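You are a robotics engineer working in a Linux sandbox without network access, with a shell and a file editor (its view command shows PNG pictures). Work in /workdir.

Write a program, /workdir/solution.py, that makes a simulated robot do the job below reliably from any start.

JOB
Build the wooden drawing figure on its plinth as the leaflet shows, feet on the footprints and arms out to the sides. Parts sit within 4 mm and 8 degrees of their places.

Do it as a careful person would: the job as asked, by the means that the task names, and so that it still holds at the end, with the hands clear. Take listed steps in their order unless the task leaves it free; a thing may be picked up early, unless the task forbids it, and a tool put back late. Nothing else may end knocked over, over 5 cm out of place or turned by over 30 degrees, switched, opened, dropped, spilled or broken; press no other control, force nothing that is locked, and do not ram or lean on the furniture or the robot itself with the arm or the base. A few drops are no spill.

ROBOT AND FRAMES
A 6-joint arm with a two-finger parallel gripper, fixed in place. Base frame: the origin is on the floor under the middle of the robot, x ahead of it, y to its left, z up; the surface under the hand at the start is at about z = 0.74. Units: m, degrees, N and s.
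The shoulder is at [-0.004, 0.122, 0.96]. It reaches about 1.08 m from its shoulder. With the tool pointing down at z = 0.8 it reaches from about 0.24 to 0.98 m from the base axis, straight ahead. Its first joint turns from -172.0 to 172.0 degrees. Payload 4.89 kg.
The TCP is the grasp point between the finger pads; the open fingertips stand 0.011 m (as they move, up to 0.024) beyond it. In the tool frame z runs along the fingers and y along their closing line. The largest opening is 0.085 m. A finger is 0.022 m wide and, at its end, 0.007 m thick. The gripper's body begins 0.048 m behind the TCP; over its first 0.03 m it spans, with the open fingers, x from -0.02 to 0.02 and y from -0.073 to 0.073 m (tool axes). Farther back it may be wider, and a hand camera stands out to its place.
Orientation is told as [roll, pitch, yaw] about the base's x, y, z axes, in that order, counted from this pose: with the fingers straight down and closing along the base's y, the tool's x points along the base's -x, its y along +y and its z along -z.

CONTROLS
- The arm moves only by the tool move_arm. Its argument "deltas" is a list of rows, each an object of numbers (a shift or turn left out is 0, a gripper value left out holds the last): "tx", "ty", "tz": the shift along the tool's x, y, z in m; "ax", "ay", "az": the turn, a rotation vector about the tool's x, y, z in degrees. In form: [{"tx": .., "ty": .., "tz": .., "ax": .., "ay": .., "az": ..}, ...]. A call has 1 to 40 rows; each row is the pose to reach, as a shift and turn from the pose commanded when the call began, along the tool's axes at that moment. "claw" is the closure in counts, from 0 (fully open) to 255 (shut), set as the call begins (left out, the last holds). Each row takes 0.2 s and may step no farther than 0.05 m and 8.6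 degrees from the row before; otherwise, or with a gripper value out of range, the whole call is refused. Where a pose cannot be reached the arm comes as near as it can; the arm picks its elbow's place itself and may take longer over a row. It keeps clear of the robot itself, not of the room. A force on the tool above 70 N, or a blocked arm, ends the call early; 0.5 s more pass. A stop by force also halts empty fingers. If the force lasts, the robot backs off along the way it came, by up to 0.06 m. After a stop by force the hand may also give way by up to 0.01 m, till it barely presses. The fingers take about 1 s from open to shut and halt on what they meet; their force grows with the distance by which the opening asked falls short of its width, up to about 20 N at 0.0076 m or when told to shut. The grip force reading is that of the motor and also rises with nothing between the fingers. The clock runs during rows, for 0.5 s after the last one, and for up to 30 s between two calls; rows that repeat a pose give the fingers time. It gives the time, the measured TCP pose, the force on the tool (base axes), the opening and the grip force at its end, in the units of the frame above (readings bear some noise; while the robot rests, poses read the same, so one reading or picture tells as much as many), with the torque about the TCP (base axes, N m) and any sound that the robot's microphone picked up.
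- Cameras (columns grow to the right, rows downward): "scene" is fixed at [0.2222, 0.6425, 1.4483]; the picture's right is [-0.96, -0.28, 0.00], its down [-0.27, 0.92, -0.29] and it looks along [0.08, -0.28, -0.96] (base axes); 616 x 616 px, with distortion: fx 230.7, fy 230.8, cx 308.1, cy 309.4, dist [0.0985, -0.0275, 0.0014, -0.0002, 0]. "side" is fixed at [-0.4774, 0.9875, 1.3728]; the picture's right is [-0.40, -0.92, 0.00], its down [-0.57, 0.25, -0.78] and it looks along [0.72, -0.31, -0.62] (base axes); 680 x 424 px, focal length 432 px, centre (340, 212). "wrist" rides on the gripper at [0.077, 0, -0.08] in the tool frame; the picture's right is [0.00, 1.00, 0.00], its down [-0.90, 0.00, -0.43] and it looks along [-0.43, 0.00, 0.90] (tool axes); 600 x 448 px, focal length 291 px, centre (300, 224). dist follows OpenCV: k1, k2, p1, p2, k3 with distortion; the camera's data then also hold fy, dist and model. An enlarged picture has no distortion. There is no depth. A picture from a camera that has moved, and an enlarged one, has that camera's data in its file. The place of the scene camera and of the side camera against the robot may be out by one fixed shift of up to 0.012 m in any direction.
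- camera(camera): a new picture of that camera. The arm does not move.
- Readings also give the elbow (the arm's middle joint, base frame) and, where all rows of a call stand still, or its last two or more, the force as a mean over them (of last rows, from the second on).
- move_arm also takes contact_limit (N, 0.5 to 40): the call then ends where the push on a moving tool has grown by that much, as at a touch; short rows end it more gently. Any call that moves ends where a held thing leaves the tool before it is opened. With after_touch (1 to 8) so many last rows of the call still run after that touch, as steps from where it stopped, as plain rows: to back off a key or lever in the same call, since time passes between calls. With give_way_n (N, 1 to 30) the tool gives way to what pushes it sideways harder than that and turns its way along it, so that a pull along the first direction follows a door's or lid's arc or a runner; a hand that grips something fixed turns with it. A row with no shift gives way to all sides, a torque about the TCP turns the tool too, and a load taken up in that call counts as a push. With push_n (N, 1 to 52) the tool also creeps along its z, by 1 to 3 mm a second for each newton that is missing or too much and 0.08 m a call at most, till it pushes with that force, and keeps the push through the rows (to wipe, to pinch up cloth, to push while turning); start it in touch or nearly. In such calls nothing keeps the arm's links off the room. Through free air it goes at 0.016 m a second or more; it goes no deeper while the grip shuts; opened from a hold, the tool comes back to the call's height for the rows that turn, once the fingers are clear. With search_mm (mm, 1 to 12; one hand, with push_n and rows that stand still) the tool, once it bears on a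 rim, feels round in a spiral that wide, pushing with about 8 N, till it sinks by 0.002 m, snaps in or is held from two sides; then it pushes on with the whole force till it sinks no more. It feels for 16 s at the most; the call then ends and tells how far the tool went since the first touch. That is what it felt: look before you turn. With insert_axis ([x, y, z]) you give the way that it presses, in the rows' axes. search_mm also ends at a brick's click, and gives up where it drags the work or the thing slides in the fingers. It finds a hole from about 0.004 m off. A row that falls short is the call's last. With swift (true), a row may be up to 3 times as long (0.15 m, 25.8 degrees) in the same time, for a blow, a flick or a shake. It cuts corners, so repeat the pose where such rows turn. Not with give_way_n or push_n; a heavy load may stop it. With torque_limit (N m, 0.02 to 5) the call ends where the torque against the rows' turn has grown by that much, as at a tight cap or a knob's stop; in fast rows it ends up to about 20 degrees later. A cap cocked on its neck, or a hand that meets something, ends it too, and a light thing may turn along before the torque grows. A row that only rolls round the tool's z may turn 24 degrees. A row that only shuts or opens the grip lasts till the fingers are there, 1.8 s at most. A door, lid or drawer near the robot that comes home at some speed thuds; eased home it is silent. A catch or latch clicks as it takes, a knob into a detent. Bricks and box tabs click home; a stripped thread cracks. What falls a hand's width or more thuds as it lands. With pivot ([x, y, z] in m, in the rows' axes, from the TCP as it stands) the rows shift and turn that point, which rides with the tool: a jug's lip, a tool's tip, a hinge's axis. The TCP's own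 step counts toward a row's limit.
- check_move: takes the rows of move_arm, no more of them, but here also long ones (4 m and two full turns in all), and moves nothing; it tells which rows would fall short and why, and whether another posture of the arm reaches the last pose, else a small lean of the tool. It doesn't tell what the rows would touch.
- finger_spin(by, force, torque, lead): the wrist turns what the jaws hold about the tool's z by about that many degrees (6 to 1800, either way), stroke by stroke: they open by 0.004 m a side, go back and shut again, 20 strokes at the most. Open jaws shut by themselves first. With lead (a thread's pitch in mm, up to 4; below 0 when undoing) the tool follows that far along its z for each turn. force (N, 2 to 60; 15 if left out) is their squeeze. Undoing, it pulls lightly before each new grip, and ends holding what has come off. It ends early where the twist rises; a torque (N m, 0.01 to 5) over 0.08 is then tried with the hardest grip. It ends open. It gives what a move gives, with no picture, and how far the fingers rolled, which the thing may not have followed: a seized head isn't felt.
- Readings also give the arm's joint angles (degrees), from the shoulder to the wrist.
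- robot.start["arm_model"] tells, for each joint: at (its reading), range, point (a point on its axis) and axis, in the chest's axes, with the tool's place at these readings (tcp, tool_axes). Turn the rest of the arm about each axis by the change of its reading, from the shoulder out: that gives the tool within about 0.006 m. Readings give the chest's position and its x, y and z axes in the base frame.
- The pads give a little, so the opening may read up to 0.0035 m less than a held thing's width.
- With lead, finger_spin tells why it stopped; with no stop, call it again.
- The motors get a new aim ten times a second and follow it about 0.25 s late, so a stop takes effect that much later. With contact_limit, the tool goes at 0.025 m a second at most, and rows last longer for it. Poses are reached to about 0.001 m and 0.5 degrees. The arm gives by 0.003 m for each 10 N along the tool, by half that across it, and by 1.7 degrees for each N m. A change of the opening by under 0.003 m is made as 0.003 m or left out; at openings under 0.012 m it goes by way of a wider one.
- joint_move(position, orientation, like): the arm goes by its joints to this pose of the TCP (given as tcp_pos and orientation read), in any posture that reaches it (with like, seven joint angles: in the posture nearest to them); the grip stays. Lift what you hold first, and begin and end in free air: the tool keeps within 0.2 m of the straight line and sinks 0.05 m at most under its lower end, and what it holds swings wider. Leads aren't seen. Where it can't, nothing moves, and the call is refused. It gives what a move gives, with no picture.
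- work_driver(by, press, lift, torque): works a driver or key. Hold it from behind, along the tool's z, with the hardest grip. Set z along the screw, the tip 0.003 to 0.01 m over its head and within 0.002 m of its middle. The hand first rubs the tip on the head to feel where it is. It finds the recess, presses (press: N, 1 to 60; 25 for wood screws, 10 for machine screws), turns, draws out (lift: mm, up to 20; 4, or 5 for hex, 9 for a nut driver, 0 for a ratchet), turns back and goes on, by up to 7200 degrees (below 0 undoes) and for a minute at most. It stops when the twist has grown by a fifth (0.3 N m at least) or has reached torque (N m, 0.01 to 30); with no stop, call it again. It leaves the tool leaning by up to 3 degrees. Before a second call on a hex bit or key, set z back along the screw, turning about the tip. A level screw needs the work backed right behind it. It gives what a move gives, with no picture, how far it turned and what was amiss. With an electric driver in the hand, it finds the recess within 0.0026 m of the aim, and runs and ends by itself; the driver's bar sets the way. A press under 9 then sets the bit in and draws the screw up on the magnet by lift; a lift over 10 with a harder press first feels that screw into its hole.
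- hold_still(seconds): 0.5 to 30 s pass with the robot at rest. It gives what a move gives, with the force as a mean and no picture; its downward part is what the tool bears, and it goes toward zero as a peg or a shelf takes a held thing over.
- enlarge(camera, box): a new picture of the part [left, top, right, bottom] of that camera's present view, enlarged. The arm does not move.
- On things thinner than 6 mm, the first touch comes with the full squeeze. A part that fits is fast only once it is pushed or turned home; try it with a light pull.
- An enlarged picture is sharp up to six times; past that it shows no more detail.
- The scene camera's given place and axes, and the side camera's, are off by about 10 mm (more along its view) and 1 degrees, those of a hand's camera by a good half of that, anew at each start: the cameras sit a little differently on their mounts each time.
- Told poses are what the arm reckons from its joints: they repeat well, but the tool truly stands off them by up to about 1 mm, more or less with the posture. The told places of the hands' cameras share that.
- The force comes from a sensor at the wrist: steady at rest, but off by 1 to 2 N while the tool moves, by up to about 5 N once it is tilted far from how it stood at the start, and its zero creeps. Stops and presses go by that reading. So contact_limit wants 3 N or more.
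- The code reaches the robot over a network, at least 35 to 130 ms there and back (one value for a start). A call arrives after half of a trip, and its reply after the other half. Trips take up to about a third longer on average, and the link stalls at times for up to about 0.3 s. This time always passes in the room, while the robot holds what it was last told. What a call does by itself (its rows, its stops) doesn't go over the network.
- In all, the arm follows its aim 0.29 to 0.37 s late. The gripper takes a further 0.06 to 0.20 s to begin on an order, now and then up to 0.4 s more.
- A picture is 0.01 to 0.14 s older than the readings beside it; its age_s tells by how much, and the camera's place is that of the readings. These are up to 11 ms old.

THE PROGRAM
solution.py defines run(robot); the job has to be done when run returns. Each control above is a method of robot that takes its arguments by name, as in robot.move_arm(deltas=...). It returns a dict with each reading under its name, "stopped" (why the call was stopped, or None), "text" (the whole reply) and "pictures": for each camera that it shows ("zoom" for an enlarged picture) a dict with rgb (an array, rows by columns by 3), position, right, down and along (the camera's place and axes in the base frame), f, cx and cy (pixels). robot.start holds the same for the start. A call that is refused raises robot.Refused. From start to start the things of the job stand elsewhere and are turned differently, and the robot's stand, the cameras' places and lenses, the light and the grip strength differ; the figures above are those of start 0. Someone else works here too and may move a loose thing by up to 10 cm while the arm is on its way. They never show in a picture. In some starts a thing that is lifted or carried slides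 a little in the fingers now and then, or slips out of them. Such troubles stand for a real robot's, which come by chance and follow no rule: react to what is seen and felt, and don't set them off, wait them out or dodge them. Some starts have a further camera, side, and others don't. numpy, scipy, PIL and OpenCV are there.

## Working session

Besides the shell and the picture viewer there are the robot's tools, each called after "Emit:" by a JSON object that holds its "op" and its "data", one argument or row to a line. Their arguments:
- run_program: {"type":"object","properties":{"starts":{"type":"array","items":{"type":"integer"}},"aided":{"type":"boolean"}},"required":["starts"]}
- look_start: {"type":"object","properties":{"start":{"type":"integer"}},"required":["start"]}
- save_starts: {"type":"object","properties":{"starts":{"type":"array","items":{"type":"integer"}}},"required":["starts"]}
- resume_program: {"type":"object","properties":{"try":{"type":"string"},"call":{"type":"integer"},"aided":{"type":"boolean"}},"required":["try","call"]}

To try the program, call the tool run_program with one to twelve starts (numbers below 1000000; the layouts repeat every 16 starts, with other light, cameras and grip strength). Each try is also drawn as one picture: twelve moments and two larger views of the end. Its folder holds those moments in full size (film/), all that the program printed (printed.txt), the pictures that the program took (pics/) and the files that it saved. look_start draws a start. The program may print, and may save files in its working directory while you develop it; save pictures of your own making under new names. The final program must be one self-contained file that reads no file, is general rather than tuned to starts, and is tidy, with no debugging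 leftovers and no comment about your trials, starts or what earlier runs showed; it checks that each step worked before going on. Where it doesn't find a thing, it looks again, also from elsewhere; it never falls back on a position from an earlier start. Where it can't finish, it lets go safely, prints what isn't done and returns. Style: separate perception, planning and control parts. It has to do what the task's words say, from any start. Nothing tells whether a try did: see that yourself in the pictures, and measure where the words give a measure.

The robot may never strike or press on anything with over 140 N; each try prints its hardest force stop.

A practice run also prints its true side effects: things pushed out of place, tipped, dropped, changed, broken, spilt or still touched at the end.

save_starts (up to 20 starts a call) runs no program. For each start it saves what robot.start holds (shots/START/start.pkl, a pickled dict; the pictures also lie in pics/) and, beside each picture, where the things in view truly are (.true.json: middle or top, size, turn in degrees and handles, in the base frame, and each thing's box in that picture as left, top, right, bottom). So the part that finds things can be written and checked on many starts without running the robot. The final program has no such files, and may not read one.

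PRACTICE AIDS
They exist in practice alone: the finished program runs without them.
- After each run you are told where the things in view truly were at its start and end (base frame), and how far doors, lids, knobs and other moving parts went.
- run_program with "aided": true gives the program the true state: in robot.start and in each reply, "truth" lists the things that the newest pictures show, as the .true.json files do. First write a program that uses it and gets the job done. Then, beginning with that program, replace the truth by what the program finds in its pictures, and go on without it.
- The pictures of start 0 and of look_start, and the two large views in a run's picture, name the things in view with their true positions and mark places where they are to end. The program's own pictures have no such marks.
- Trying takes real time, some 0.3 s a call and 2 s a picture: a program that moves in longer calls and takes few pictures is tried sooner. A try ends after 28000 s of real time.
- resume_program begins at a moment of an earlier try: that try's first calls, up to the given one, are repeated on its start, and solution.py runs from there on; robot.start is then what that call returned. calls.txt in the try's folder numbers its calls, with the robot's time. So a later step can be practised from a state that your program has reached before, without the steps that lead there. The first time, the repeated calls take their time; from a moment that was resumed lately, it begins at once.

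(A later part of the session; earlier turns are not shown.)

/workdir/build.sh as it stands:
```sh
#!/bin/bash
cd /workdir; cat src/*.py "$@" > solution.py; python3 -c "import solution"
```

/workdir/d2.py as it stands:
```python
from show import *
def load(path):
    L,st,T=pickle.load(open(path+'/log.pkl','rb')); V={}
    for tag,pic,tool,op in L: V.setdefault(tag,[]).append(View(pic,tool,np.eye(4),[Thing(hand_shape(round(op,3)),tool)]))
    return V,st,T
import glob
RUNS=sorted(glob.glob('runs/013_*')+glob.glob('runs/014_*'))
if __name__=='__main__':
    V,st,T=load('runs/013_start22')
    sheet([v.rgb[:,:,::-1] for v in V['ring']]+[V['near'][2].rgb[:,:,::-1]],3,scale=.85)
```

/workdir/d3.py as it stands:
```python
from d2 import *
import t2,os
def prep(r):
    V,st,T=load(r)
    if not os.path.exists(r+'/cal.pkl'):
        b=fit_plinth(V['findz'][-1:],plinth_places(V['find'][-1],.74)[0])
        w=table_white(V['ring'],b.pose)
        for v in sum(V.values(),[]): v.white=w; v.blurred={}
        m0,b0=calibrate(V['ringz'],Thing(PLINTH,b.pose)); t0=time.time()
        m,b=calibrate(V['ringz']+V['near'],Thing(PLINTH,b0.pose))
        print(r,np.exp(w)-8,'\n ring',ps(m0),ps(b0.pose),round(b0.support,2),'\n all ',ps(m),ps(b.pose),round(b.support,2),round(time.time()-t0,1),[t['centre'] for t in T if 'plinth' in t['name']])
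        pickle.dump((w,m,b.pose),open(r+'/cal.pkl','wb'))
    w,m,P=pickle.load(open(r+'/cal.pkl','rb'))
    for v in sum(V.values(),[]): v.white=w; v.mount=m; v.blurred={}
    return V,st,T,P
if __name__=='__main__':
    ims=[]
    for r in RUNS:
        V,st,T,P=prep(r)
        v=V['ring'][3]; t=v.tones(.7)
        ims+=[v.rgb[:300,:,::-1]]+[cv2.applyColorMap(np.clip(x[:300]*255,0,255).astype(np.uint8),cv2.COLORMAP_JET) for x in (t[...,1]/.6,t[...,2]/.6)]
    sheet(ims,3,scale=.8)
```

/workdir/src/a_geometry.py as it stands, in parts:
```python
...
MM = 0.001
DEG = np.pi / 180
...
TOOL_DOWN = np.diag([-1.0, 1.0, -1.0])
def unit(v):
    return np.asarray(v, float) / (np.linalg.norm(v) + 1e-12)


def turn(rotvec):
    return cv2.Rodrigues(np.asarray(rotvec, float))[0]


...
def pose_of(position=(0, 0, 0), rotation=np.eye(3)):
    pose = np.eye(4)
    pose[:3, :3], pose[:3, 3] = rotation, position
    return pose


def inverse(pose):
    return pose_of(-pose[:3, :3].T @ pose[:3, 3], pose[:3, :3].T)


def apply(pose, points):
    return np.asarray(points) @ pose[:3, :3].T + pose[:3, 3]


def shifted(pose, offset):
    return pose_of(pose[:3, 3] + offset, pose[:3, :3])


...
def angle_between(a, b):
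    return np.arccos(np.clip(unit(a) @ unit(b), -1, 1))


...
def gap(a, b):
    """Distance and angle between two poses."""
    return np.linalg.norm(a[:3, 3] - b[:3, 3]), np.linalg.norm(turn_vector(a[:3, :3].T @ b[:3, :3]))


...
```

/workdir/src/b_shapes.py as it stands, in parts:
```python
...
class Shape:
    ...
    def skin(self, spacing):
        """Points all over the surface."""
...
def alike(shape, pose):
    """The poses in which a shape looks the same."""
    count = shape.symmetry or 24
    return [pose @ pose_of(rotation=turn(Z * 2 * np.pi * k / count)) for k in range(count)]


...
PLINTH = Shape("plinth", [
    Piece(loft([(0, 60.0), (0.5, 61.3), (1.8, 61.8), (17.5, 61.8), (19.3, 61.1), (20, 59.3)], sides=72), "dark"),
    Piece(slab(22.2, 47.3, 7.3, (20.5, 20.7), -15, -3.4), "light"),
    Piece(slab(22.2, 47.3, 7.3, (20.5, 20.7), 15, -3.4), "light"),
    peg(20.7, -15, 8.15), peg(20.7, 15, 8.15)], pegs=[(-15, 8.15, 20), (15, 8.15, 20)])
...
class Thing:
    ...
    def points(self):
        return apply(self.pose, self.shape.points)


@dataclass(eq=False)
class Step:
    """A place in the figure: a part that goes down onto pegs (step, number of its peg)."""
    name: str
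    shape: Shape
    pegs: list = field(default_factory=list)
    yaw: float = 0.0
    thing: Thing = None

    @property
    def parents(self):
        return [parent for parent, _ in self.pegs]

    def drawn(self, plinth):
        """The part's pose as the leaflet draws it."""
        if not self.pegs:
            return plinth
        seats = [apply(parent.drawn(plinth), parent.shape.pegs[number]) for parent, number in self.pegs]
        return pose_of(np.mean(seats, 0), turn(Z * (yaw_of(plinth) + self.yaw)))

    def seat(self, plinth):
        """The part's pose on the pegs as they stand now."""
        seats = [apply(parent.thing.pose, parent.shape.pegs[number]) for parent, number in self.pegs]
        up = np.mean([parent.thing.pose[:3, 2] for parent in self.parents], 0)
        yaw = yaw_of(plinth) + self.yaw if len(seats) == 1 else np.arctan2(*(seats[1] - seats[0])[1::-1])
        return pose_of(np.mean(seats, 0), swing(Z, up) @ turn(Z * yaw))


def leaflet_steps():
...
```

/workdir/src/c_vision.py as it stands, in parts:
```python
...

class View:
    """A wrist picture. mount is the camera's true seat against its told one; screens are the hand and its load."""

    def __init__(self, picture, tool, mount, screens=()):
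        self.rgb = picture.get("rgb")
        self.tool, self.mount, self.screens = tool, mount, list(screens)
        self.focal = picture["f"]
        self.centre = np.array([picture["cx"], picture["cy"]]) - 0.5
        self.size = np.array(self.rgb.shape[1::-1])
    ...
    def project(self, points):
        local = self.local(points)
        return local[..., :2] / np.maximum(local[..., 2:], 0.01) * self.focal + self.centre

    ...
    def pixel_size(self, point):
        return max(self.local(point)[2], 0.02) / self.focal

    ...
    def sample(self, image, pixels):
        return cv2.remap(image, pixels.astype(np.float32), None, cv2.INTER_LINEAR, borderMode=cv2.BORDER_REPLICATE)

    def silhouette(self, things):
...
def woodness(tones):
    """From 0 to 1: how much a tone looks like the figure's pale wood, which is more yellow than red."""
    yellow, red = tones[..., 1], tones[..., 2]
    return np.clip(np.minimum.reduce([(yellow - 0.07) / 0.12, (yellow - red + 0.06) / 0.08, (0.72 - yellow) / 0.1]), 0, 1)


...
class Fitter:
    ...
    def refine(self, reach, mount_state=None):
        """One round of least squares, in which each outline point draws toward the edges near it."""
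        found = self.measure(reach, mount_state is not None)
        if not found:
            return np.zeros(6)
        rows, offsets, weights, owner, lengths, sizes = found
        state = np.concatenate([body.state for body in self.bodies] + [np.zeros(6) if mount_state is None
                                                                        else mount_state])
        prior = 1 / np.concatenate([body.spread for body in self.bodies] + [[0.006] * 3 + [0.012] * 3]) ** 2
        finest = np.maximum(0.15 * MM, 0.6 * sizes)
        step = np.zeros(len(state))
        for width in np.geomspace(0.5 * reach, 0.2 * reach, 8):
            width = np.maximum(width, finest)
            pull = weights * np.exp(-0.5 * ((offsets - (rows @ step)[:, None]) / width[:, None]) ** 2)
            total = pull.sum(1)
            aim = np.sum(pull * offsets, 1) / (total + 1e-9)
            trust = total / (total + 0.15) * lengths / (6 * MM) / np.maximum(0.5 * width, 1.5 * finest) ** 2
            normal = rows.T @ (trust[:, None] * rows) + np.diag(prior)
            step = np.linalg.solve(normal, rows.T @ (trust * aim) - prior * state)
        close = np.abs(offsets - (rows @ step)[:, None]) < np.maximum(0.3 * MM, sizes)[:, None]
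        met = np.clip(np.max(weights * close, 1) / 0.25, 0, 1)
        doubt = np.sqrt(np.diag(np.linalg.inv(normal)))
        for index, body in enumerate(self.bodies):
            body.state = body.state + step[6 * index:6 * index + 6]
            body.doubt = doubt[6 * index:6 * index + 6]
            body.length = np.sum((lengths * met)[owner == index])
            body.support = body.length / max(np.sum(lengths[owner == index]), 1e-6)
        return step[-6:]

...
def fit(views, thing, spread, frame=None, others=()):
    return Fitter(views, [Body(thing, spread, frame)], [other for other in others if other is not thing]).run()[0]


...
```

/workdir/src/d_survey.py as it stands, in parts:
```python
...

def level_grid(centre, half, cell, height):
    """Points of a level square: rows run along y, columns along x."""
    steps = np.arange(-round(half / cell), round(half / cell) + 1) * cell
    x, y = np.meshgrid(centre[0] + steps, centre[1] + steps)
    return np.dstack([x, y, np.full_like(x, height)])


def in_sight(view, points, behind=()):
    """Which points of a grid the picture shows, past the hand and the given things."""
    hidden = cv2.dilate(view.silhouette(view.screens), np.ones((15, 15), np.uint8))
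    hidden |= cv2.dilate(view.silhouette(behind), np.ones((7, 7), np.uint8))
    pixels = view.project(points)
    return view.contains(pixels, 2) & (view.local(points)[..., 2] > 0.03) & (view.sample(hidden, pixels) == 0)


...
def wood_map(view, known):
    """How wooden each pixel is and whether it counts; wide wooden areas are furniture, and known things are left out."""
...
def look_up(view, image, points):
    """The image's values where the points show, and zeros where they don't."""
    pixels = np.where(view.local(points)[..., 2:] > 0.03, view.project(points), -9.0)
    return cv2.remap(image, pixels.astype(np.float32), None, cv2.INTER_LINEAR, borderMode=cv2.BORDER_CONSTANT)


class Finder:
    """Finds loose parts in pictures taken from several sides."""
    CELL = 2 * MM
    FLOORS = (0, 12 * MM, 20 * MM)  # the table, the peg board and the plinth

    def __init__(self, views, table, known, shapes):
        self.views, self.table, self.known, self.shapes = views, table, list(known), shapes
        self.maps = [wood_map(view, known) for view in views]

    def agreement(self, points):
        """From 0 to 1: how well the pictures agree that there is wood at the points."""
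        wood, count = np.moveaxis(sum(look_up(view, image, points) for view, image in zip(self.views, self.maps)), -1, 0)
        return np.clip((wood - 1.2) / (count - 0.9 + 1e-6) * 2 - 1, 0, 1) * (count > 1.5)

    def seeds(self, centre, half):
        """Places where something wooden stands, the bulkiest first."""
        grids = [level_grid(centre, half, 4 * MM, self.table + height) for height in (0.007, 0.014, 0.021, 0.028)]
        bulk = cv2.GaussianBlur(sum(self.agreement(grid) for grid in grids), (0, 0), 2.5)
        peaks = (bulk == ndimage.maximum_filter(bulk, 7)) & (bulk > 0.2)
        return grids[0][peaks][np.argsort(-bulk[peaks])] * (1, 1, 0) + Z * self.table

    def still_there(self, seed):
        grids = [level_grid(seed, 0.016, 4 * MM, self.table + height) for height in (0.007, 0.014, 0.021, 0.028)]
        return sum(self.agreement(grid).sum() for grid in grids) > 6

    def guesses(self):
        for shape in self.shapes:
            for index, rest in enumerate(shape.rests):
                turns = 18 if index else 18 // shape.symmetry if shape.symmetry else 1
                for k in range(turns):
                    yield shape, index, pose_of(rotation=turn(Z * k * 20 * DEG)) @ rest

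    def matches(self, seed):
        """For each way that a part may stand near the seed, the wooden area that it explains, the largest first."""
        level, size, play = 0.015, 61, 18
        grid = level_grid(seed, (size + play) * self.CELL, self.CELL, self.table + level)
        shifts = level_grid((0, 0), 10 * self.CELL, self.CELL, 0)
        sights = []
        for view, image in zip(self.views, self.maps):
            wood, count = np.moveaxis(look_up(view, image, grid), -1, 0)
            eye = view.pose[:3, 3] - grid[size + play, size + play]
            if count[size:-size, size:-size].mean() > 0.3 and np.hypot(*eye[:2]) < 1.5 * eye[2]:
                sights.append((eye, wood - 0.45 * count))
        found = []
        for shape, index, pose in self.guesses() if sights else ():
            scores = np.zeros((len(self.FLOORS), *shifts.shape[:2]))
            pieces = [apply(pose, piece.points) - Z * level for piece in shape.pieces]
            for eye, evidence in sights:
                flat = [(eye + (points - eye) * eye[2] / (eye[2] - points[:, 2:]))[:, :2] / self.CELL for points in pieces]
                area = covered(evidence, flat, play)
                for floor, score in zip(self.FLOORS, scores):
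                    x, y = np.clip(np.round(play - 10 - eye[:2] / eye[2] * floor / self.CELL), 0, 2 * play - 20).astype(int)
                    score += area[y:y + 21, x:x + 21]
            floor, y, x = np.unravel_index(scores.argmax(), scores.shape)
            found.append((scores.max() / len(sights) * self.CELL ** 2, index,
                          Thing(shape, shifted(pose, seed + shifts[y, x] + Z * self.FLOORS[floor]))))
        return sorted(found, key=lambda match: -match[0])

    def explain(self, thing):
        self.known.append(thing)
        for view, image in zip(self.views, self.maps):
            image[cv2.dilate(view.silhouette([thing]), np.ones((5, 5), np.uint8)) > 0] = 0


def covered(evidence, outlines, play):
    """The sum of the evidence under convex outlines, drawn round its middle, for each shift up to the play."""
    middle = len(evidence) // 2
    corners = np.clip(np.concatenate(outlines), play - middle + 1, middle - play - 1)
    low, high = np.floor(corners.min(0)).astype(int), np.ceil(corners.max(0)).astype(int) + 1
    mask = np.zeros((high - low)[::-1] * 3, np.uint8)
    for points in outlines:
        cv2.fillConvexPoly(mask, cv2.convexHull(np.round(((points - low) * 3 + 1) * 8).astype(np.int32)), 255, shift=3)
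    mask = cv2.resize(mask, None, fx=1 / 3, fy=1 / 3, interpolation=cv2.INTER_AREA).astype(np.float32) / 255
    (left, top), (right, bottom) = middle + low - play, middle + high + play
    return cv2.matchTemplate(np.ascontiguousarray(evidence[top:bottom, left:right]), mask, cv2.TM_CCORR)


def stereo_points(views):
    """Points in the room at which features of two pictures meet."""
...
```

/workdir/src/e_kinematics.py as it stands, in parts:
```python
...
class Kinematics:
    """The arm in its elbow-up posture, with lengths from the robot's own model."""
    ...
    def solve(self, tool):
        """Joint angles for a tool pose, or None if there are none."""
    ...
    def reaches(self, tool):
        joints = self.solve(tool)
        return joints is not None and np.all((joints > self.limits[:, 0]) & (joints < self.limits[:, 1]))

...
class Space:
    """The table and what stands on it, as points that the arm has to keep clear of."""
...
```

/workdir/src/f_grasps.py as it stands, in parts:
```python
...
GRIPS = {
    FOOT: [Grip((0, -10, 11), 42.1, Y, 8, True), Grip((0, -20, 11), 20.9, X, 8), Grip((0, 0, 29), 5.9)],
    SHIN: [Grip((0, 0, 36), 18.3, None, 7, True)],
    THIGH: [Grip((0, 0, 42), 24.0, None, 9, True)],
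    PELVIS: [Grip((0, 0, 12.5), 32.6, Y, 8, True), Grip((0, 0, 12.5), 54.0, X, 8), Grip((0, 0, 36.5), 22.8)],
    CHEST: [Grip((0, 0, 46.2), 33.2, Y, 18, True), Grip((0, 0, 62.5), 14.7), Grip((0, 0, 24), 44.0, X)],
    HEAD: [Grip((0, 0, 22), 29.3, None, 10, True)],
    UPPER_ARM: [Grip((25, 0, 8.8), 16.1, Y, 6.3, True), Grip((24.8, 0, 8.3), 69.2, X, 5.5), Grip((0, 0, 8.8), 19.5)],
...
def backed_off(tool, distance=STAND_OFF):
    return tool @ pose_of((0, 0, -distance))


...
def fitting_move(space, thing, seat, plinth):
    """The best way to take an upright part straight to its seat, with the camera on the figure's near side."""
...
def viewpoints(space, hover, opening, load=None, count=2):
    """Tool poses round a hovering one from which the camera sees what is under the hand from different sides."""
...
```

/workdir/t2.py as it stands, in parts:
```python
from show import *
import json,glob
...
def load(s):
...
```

```bash
cd /workdir && python3 - <<'E'
p='src/d_survey.py'; s=open(p).read()
a=s.index('class Finder:'); b=s.index('def covered(')
s=s[:a]+'''class Finder:
    """Finds loose parts in pictures taken from several sides, as rough guesses for each."""
    CELL = 2 * MM
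    FLOORS = (0, BOARD_HEIGHT, PLINTH.pegs[0, 2])
    LEVELS = (0.007, 0.014, 0.021, 0.028)

    def __init__(self, views, table, known, shapes):
        self.views, self.table, self.shapes = views, table, shapes
        self.maps = [wood_map(view, known) for view in views]

    def bulk(self, centre, half):
        """A level grid, and for each of its points how well the pictures agree that wood stands there."""
        grid, bulk = level_grid(centre, half, 4 * MM, self.table), 0.0
        for level in self.LEVELS:
            seen = sum(look_up(view, image, grid + Z * level) for view, image in zip(self.views, self.maps))
            wood, count = np.moveaxis(seen, -1, 0)
            bulk += np.clip((wood - 1.1) / np.maximum(count - 0.9, 0.5) * 2 - 1, 0, 1) * (count > 1.5)
        return grid, bulk

    def guesses(self):
        for shape in self.shapes:
            for index, rest in enumerate(shape.rests):
                turns = 18 if index else 18 // shape.symmetry if shape.symmetry else 1
                for k in range(turns):
                    yield shape, pose_of(rotation=turn(Z * k * 20 * DEG)) @ rest

    def matches(self, seed):
        """For each way that a part may stand near the seed, the wooden area that it explains, the largest first."""
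        level, size, play, shift = 0.015, 61, 18, 10
        grid = level_grid(seed, (size + play) * self.CELL, self.CELL, self.table + level)
        shifts = level_grid((0, 0), shift * self.CELL, self.CELL, 0)
        sights, found = [], []
        for view, image in zip(self.views, self.maps):
            wood, count = np.moveaxis(look_up(view, image, grid), -1, 0)
            eye = view.pose[:3, 3] - grid[size + play, size + play]
            if count[size:-size, size:-size].mean() > 0.3 and np.hypot(*eye[:2]) < 1.5 * eye[2]:
                sights.append((eye, wood - 0.45 * count))
        for shape, pose in self.guesses() if len(sights) > 1 else ():
            scores = np.zeros((len(self.FLOORS), *shifts.shape[:2]))
            pieces = [apply(pose, piece.points) - Z * level for piece in shape.pieces]
            for eye, evidence in sights:
                flat = [(eye + (points - eye) * eye[2] / (eye[2] - points[:, 2:]))[:, :2] for points in pieces]
                area = covered(evidence, [points / self.CELL for points in flat], play)
                for floor, score in zip(self.FLOORS, scores):
                    parallax = np.clip(eye[:2] / eye[2] * floor / self.CELL, shift - play, play - shift)
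                    x, y = np.round(play - shift - parallax).astype(int)
                    score += area[y:y + len(score), x:x + len(score)]
            floor, y, x = np.unravel_index(scores.argmax(), scores.shape)
            found.append((scores.max() / len(sights) * self.CELL ** 2,
                          Thing(shape, shifted(pose, seed + shifts[y, x] + Z * self.FLOORS[floor]))))
        return sorted(found, key=lambda match: -match[0])

    def run(self, centre, half):
        """For each wooden thing in the square, a short list of what it may be."""
        grid, bulk = self.bulk(centre, half)
        bulk = cv2.GaussianBlur(bulk, (0, 0), 2.5)
        peaks = (bulk == ndimage.maximum_filter(bulk, 7)) & (bulk > 0.15)
        for seed in grid[peaks][np.argsort(-bulk[peaks])][:40]:
            matches = self.matches(seed) if self.bulk(seed, 0.016)[1].sum() > 5 else []
            if matches and matches[0][0] > 90 * MM ** 2:
                yield distinct([thing for area, thing in matches if area > 0.6 * matches[0][0]])
                for view, image in zip(self.views, self.maps):
                    image[cv2.dilate(view.silhouette([matches[0][1]]), np.ones((5, 5), np.uint8)) > 0] = 0


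def distinct(things):
    """The first few of each shape that differ in pose, upright ones always among them."""
    kept = []
    for thing in things:
        rivals = [other for other in kept if other.shape is thing.shape and other.upright == thing.upright]
        if len(rivals) < (2 if thing.upright else 4) and all(thing.turn_from(other.pose) > 35 * DEG for other in rivals):
            kept.append(thing)
    return kept


'''+s[b:]
s=s.replace('''def level_grid(''','''BOARD_HEIGHT = 0.012
LEAFLET_SIZE = (0.43, 0.34)


def level_grid(''',1)
s+='''def find_leaflet(points, table):
    """The standing leaflet, from the steep plane that most raised points lie on, or None."""
    points, random, best = points[points[:, 2] > table + 0.025], np.random.default_rng(0), []
    for corners in random.choice(points, (400, 3)) if len(points) > 30 else ():
        normal = unit(np.cross(corners[1] - corners[0], corners[2] - corners[0]))
        on_it = points[np.abs((points - corners[0]) @ normal) < 5 * MM]
        if len(on_it) > len(best) and 0.05 < abs(normal[2]) < 0.85:
            best = on_it
    if len(best) < 30:
        return None
    best = best[cKDTree(best).query(best, 4)[0][:, -1] < 0.04]
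    middle = best.mean(0)
    normal = np.linalg.svd(best - middle, full_matrices=False)[2][2]
    normal *= np.sign(normal[2])
    across = unit(np.cross(Z, normal))
    up = np.cross(normal, across)
    left, right = np.percentile((best - middle) @ across, (0.5, 99.5))
    width, height = LEAFLET_SIZE
    sheet = [(x, y, z) for x in (min(right - width, left - 0.02), max(left + width, right + 0.02))
             for y in (0, height) for z in (0, 3 * MM)]
    return Thing(Shape("leaflet", [np.array(sheet) / MM]),
                 pose_of(middle - up * (middle[2] - table) / up[2], np.c_[across, up, normal]))


def survey_ground(views, table, things):
    """Points on the low things that lie among the parts, such as the peg board, and bare places between the parts."""
    cell, places = 5 * MM, np.array([thing.middle[:2] for thing in things if thing.shape.name != "leaflet"])
    grid = level_grid(places.mean(0), 0.6, cell, table + 0.6 * BOARD_HEIGHT)
    coloured, count = np.zeros((2, *grid.shape[:2]), np.float32)
    for view in views:
        tones, seen = view.sample(view.tones(0.7), view.project(grid)), in_sight(view, grid, things)
        coloured += seen & ((tones[..., 2] > 0.09) | (tones[..., 1] > 0.2))
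        count += seen
    coloured, count = (cv2.GaussianBlur(image, (0, 0), 0.8) for image in (coloured, count))
    raised = ndimage.binary_opening(coloured > 0.45 * count + 0.01, iterations=2)
    walls = ConvexHull(np.r_[places, places + 0.01, places - (0.01, 0)]).equations
    outside = np.max(grid[..., :2] @ walls[:, :2].T + walls[:, 2], -1)
    bare = (ndimage.distance_transform_edt(~raised) * cell > 0.05) & (outside < 0.02)
    return (grid[raised & (outside < 0.1)] * (1, 1, 0) + Z * (table + BOARD_HEIGHT),
            grid[::4, ::4][bare[::4, ::4]] * (1, 1, 0) + Z * table)


def fit_loose(views, thing, others, doubt=1.0):
    """Fits a part that stands or lies by itself."""
    length = np.linalg.svd((thing.points - thing.middle)[:, :2], full_matrices=False)[2][0]
    frame = pose_of(thing.middle, turn(Z * np.arctan2(length[1], length[0])))
    turns = (0.005, 0.005, 0.15 * (thing.shape.symmetry > 0)) if thing.upright else (0.25, 0.07, 0.15)
    return fit(views, thing, np.r_[3 * MM, 3 * MM, 1.5 * MM, turns] * doubt, frame, others)


def overlap(views, thing, others):
    """From 0 to 1: how well the thing's silhouettes cover the wood that is seen there, and nothing else."""
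    both, either = 0.0, 1e-9
    for view in views:
        wood, counts = woodness(view.tones(0.7)), 1 - view.silhouette([*others, *view.screens])
        inside = view.silhouette([thing])
        near = cv2.distanceTransform(1 - inside, cv2.DIST_L2, 3) * view.pixel_size(thing.middle) < 5 * MM
        both += np.sum(counts * wood * inside)
        either += np.sum(counts * near * np.maximum(wood, inside))
    return both / either


def identify(views, guesses, others):
    """For each shape among the guesses, its merit from 0 to 1 and the thing that fits the pictures best."""
    best = {}
    for guess in guesses:
        body = fit_loose(views, guess, others)
        thing = Thing(guess.shape, body.pose)
        merit = body.support * overlap(views, thing, others)
        best[guess.shape] = max(best.get(guess.shape, (-1, None)), (merit, thing), key=lambda pair: pair[0])
    return best


def share_out(sightings, shapes):
    """Gives each of the shapes to at most one of the things sighted, so that they fit best as a whole."""
    merits = np.array([[sighting.get(shape, (0,))[0] for shape in shapes] for sighting in sightings])
    pairs = zip(*linear_sum_assignment(-merits)) if sightings else ()
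    return [sightings[row][shapes[column]][1] for row, column in pairs
            if merits[row, column] > max(0.3, 0.8 * max(merit for merit, _ in sightings[row].values()))]


'''
open(p,'w').write(s)
p='src/b_shapes.py'; s=open(p).read()
s=s.replace('''        return apply(self.pose, self.shape.points)

''','''        return apply(self.pose, self.shape.points)

    @property
    def middle(self):
        return apply(self.pose, self.shape.middle)

    @property
    def upright(self):
        return self.pose[2, 2] > np.cos(12 * DEG)

    def turn_from(self, pose):
        """The angle by which the thing is turned from a pose, not counting turns that leave it looking the same."""
        if not self.shape.symmetry:
            return angle_between(self.pose[:3, 2], pose[:3, 2])
        return min(gap(self.pose, other)[1] for other in alike(self.shape, pose))

''',1)
open(p,'w').write(s)
p='src/c_vision.py'; s=open(p).read()
s=s.replace("[[0.006] * 3 + [0.012] * 3]","[MOUNT_SPREAD]").replace('''class View:''','''MOUNT_SPREAD = (0.007, 0.007, 0.014, 0.012, 0.012, 0.012)


class View:''',1)
open(p,'w').write(s)
E
sed -i 's/HEAD: \[Grip((0, 0, 22), 29.3, None, 10, True)\]/HEAD: [Grip((0, 0, 22), 29.3, None, 8, True)]/' src/f_grasps.py
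cat > d5.py <<'E'
from d3 import *
import sys
ims=[]
for r in RUNS[int(sys.argv[1]):int(sys.argv[2])]:
    V,st,T,P=prep(r); T=[t for t in T if 'wooden' in t['name']]; t0=time.time(); z=P[2,3]
    lf=find_leaflet(stereo_points(V['ring']),z); c=apply(inverse(P),lf.points)*1000; print(r,'leaf',c.min(0),c.max(0))
    C=list(Finder(V['ring'],z,[lf],list(GRIPS)).run(P[:3,3],.6)); print(len(C),round(time.time()-t0,1))
    for g in C:
        t=min(T,key=lambda t:np.linalg.norm(t['centre'][:2]-g[0].middle[:2])); d=np.linalg.norm(t['centre'][:2]-g[0].middle[:2])
        ok=[k for k,x in enumerate(g) if x.shape.name==t['name'][7:] and x.upright==(t['tilt']<5)]
        print(f"{t['name'][7:]}:{d*1000:.0f}mm:{ok}/{len(g)}",end=' ')
    print()
    th=[g[0] for g in C]+[Thing(PLINTH,P),lf]; low,spots=survey_ground(V['ring'],z,th)
    v=V['ring'][5]; im=v.rgb[:,:,::-1].copy()
    for pts,col in ((low,(0,0,255)),(spots,(0,200,0)),(apply(lf.pose,lf.shape.skin(.015)),(255,0,0))):
        for u in v.project(pts): cv2.circle(im,tuple(np.round(u).astype(int).tolist()),1 if col[1] else 0,col,-1)
    ims.append(im)
sheet(ims,3,f'v/b{sys.argv[1]}.png')
E
./build.sh; (python3 d5.py 0 3 > o1.txt &  python3 d5.py 3 6 > o2.txt; wait; cat o1.txt o2.txt); python3 -c "
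import cv2,numpy as np
cv2.imwrite('v/a.png',cv2.resize(np.vstack([cv2.imread('v/b0.png'),cv2.imread('v/b3.png')]),None,fx=.85,fy=.85,interpolation=cv2.INTER_AREA))"
```

```text
runs/013_start16 leaf [-319.96  192.53    0.  ] [189.15 412.07 295.64]
13 14.1
pelvis:2mm:[0, 1]/16 chest:1mm:[0, 2]/5 head:1mm:[1]/15 foot:2mm:[0, 1]/12 foot:1mm:[0, 1]/11 thigh:1mm:[0]/10 thigh:1mm:[0]/10 upper arm:1mm:[1, 2]/16 upper arm:1mm:[1, 2]/13 shin:1mm:[0]/7 shin:1mm:[1]/10 forearm:1mm:[0, 1]/4 forearm:1mm:[0, 1]/8 
runs/013_start21 leaf [-197.11  190.07    0.  ] [379.76 392.22 296.24]
14 11.3
chest:1mm:[0, 10]/12 pelvis:1mm:[0, 1]/19 head:1mm:[0]/11 foot:2mm:[0, 1]/10 foot:2mm:[0, 1]/10 thigh:2mm:[0]/10 thigh:2mm:[0]/10 upper arm:1mm:[8, 9]/18 shin:3mm:[0]/8 upper arm:1mm:[0, 2]/13 shin:1mm:[0]/8 forearm:2mm:[0, 1]/3 forearm:1mm:[0, 1]/8 chest:251mm:[0, 3]/8 
runs/013_start22 leaf [-235.85  209.42   -0.  ] [282.44 386.77 295.79]
13 11.1
pelvis:1mm:[0, 1]/19 chest:1mm:[0, 6]/10 thigh:3mm:[0, 1]/23 head:1mm:[0]/11 foot:1mm:[0, 1]/12 foot:0mm:[0, 1]/12 upper arm:1mm:[0, 2]/14 upper arm:1mm:[1, 5]/14 thigh:0mm:[0]/10 shin:1mm:[10, 11]/20 shin:2mm:[0]/7 forearm:1mm:[0, 1]/3 forearm:2mm:[0, 1]/8 
runs/013_start26 leaf [-273.27  197.5     0.  ] [274.33 375.41 295.44]
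14 14.0
pelvis:1mm:[0, 1]/17 chest:1mm:[0]/10 head:1mm:[0]/11 foot:2mm:[0, 1]/12 foot:1mm:[0, 1]/12 thigh:1mm:[0]/10 upper arm:3mm:[0, 2]/12 upper arm:1mm:[4, 5]/16 thigh:3mm:[1]/10 forearm:1mm:[0, 1]/3 forearm:2mm:[1, 2]/8 pelvis:203mm:[]/26 shin:2mm:[0]/7 shin:2mm:[0]/7 
runs/013_start28 leaf [-193.96  200.89    0.  ] [371.69 413.4  295.76]
14 10.9
pelvis:2mm:[0, 2]/16 chest:1mm:[0]/8 foot:3mm:[0, 1]/12 foot:2mm:[0, 1]/12 head:1mm:[0]/11 thigh:1mm:[0]/14 upper arm:4mm:[6, 10]/22 thigh:0mm:[0]/10 upper arm:0mm:[2, 6]/14 chest:262mm:[]/18 forearm:2mm:[1, 2]/8 forearm:1mm:[0, 1]/7 shin:2mm:[0]/7 shin:0mm:[0]/10 
runs/013_start31 leaf [-271.31  175.     -0.  ] [273.81 364.27 295.34]
15 12.8
pelvis:1mm:[0, 1]/16 chest:2mm:[0]/7 head:12mm:[2]/37 foot:2mm:[0, 1]/12 thigh:1mm:[0]/11 thigh:1mm:[0]/10 foot:2mm:[0, 1]/10 upper arm:1mm:[0, 3]/20 shin:3mm:[0]/9 forearm:3mm:[1, 3]/10 upper arm:4mm:[8, 9]/16 shin:1mm:[0]/7 chest:399mm:[0, 1]/2 chest:355mm:[]/4 shin:194mm:[]/43 
```

View /workdir/v/a.png

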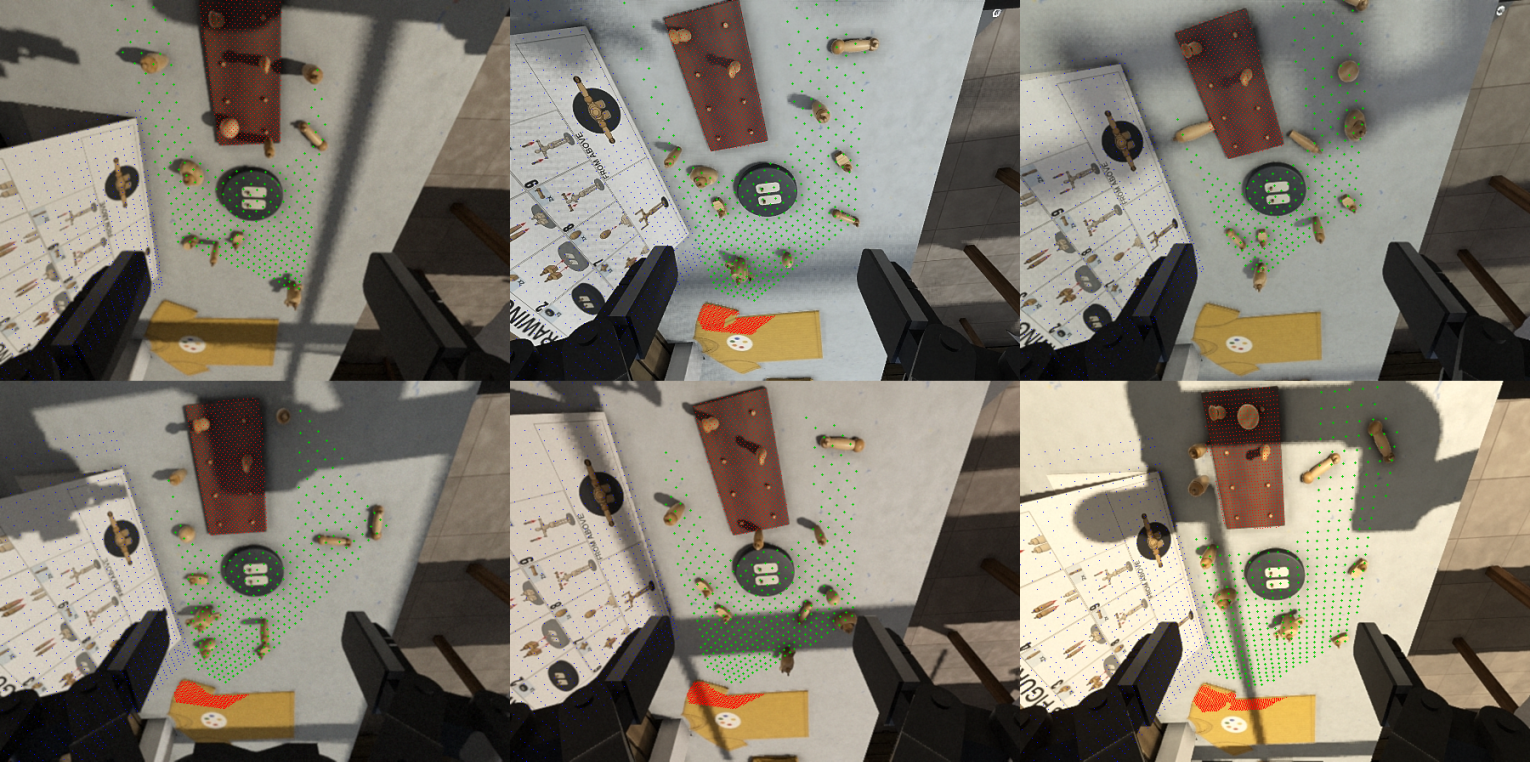

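```bash
cd /workdir
cat > d9.py <<'E'
from d3 import *
V,st,T,P=prep('runs/013_start28'); K=Kinematics(st); steps=leaflet_steps(); steps[0].thing=Thing(PLINTH,P)
for s in steps[1:]:
    t=Thing(s.shape,pose_of((.3,.5,.74),turn(Z*0))); sp=Space(K,.74,np.zeros((0,3)),[x.thing for x in steps if x.thing])
    m=fitting_move(sp,t,s.seat(P),P)
    if m:
        tool=m.goal@m.grasp.tool; print(s.name,round(m.cost,2),round(angle_between(tool[:3,2],-Z)/DEG),'elbow',[K.solve(p)[2]//DEG for p in (tool,backed_off(tool))],len(viewpoints(sp,shifted(tool,Z*.035),.03)))
    else: print(s.name,None)
    s.thing=Thing(s.shape,s.drawn(P))
for lean in (0,5,10,15,20):
  for z in (1.0,1.05,1.1,1.15):
    r=max(r for r in np.arange(.5,1.1,.002) if K.reaches(pose_of((.06+r,0,z),turn(Y*-lean*DEG)@TOOL_DOWN))); print(lean,z,round(r,3),end=' | ')
  print()
print(K.limits/DEG, np.linalg.norm(apply(P,(.087,.008,0))[:2]-(.06,0)),np.linalg.norm(apply(P,(-.087,.008,0))[:2]-(.06,0)))
E
python3 d9.py
```

```text
right foot 0.42 0 elbow [np.float64(52.0), np.float64(50.0)] 2
left foot 0.42 0 elbow [np.float64(57.0), np.float64(55.0)] 2
right shin 0.0 0 elbow [np.float64(47.0), np.float64(43.0)] 2
left shin 0.01 0 elbow [np.float64(52.0), np.float64(49.0)] 2
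right thigh 0.0 0 elbow [np.float64(42.0), np.float64(37.0)] 2
left thigh 0.04 0 elbow [np.float64(48.0), np.float64(43.0)] 2
pelvis 0.16 0 elbow [np.float64(41.0), np.float64(34.0)] 2
chest 0.88 0 elbow [np.float64(31.0), np.float64(19.0)] 2
head 1.06 10 elbow [np.float64(41.0), np.float64(34.0)] 2
right upper arm 3.5 20 elbow [np.float64(38.0), np.float64(34.0)] 2
left upper arm 0.47 0 elbow [np.float64(42.0), np.float64(33.0)] 2
right forearm 3.64 30 elbow [np.float64(36.0), np.float64(33.0)] 2
left forearm 0.69 0 elbow [np.float64(36.0), np.float64(22.0)] 2
0 1.0 0.87 | 0 1.05 0.85 | 0 1.1 0.826 | 0 1.15 0.796 | 
5 1.0 0.894 | 5 1.05 0.874 | 5 1.1 0.852 | 5 1.15 0.824 | 
10 1.0 0.918 | 10 1.05 0.9 | 10 1.1 0.876 | 10 1.15 0.85 | 
15 1.0 0.94 | 15 1.05 0.924 | 15 1.1 0.902 | 15 1.15 0.876 | 
20 1.0 0.962 | 20 1.05 0.946 | 20 1.1 0.926 | 20 1.15 0.902 | 
[[-165.  165.]
 [ -90.  107.]
 [  14.  152.]
 [ -58.  265.]
 [  30.  140.]
 [-167.  167.]] 0.7984686330614547 0.8916024523113455
```

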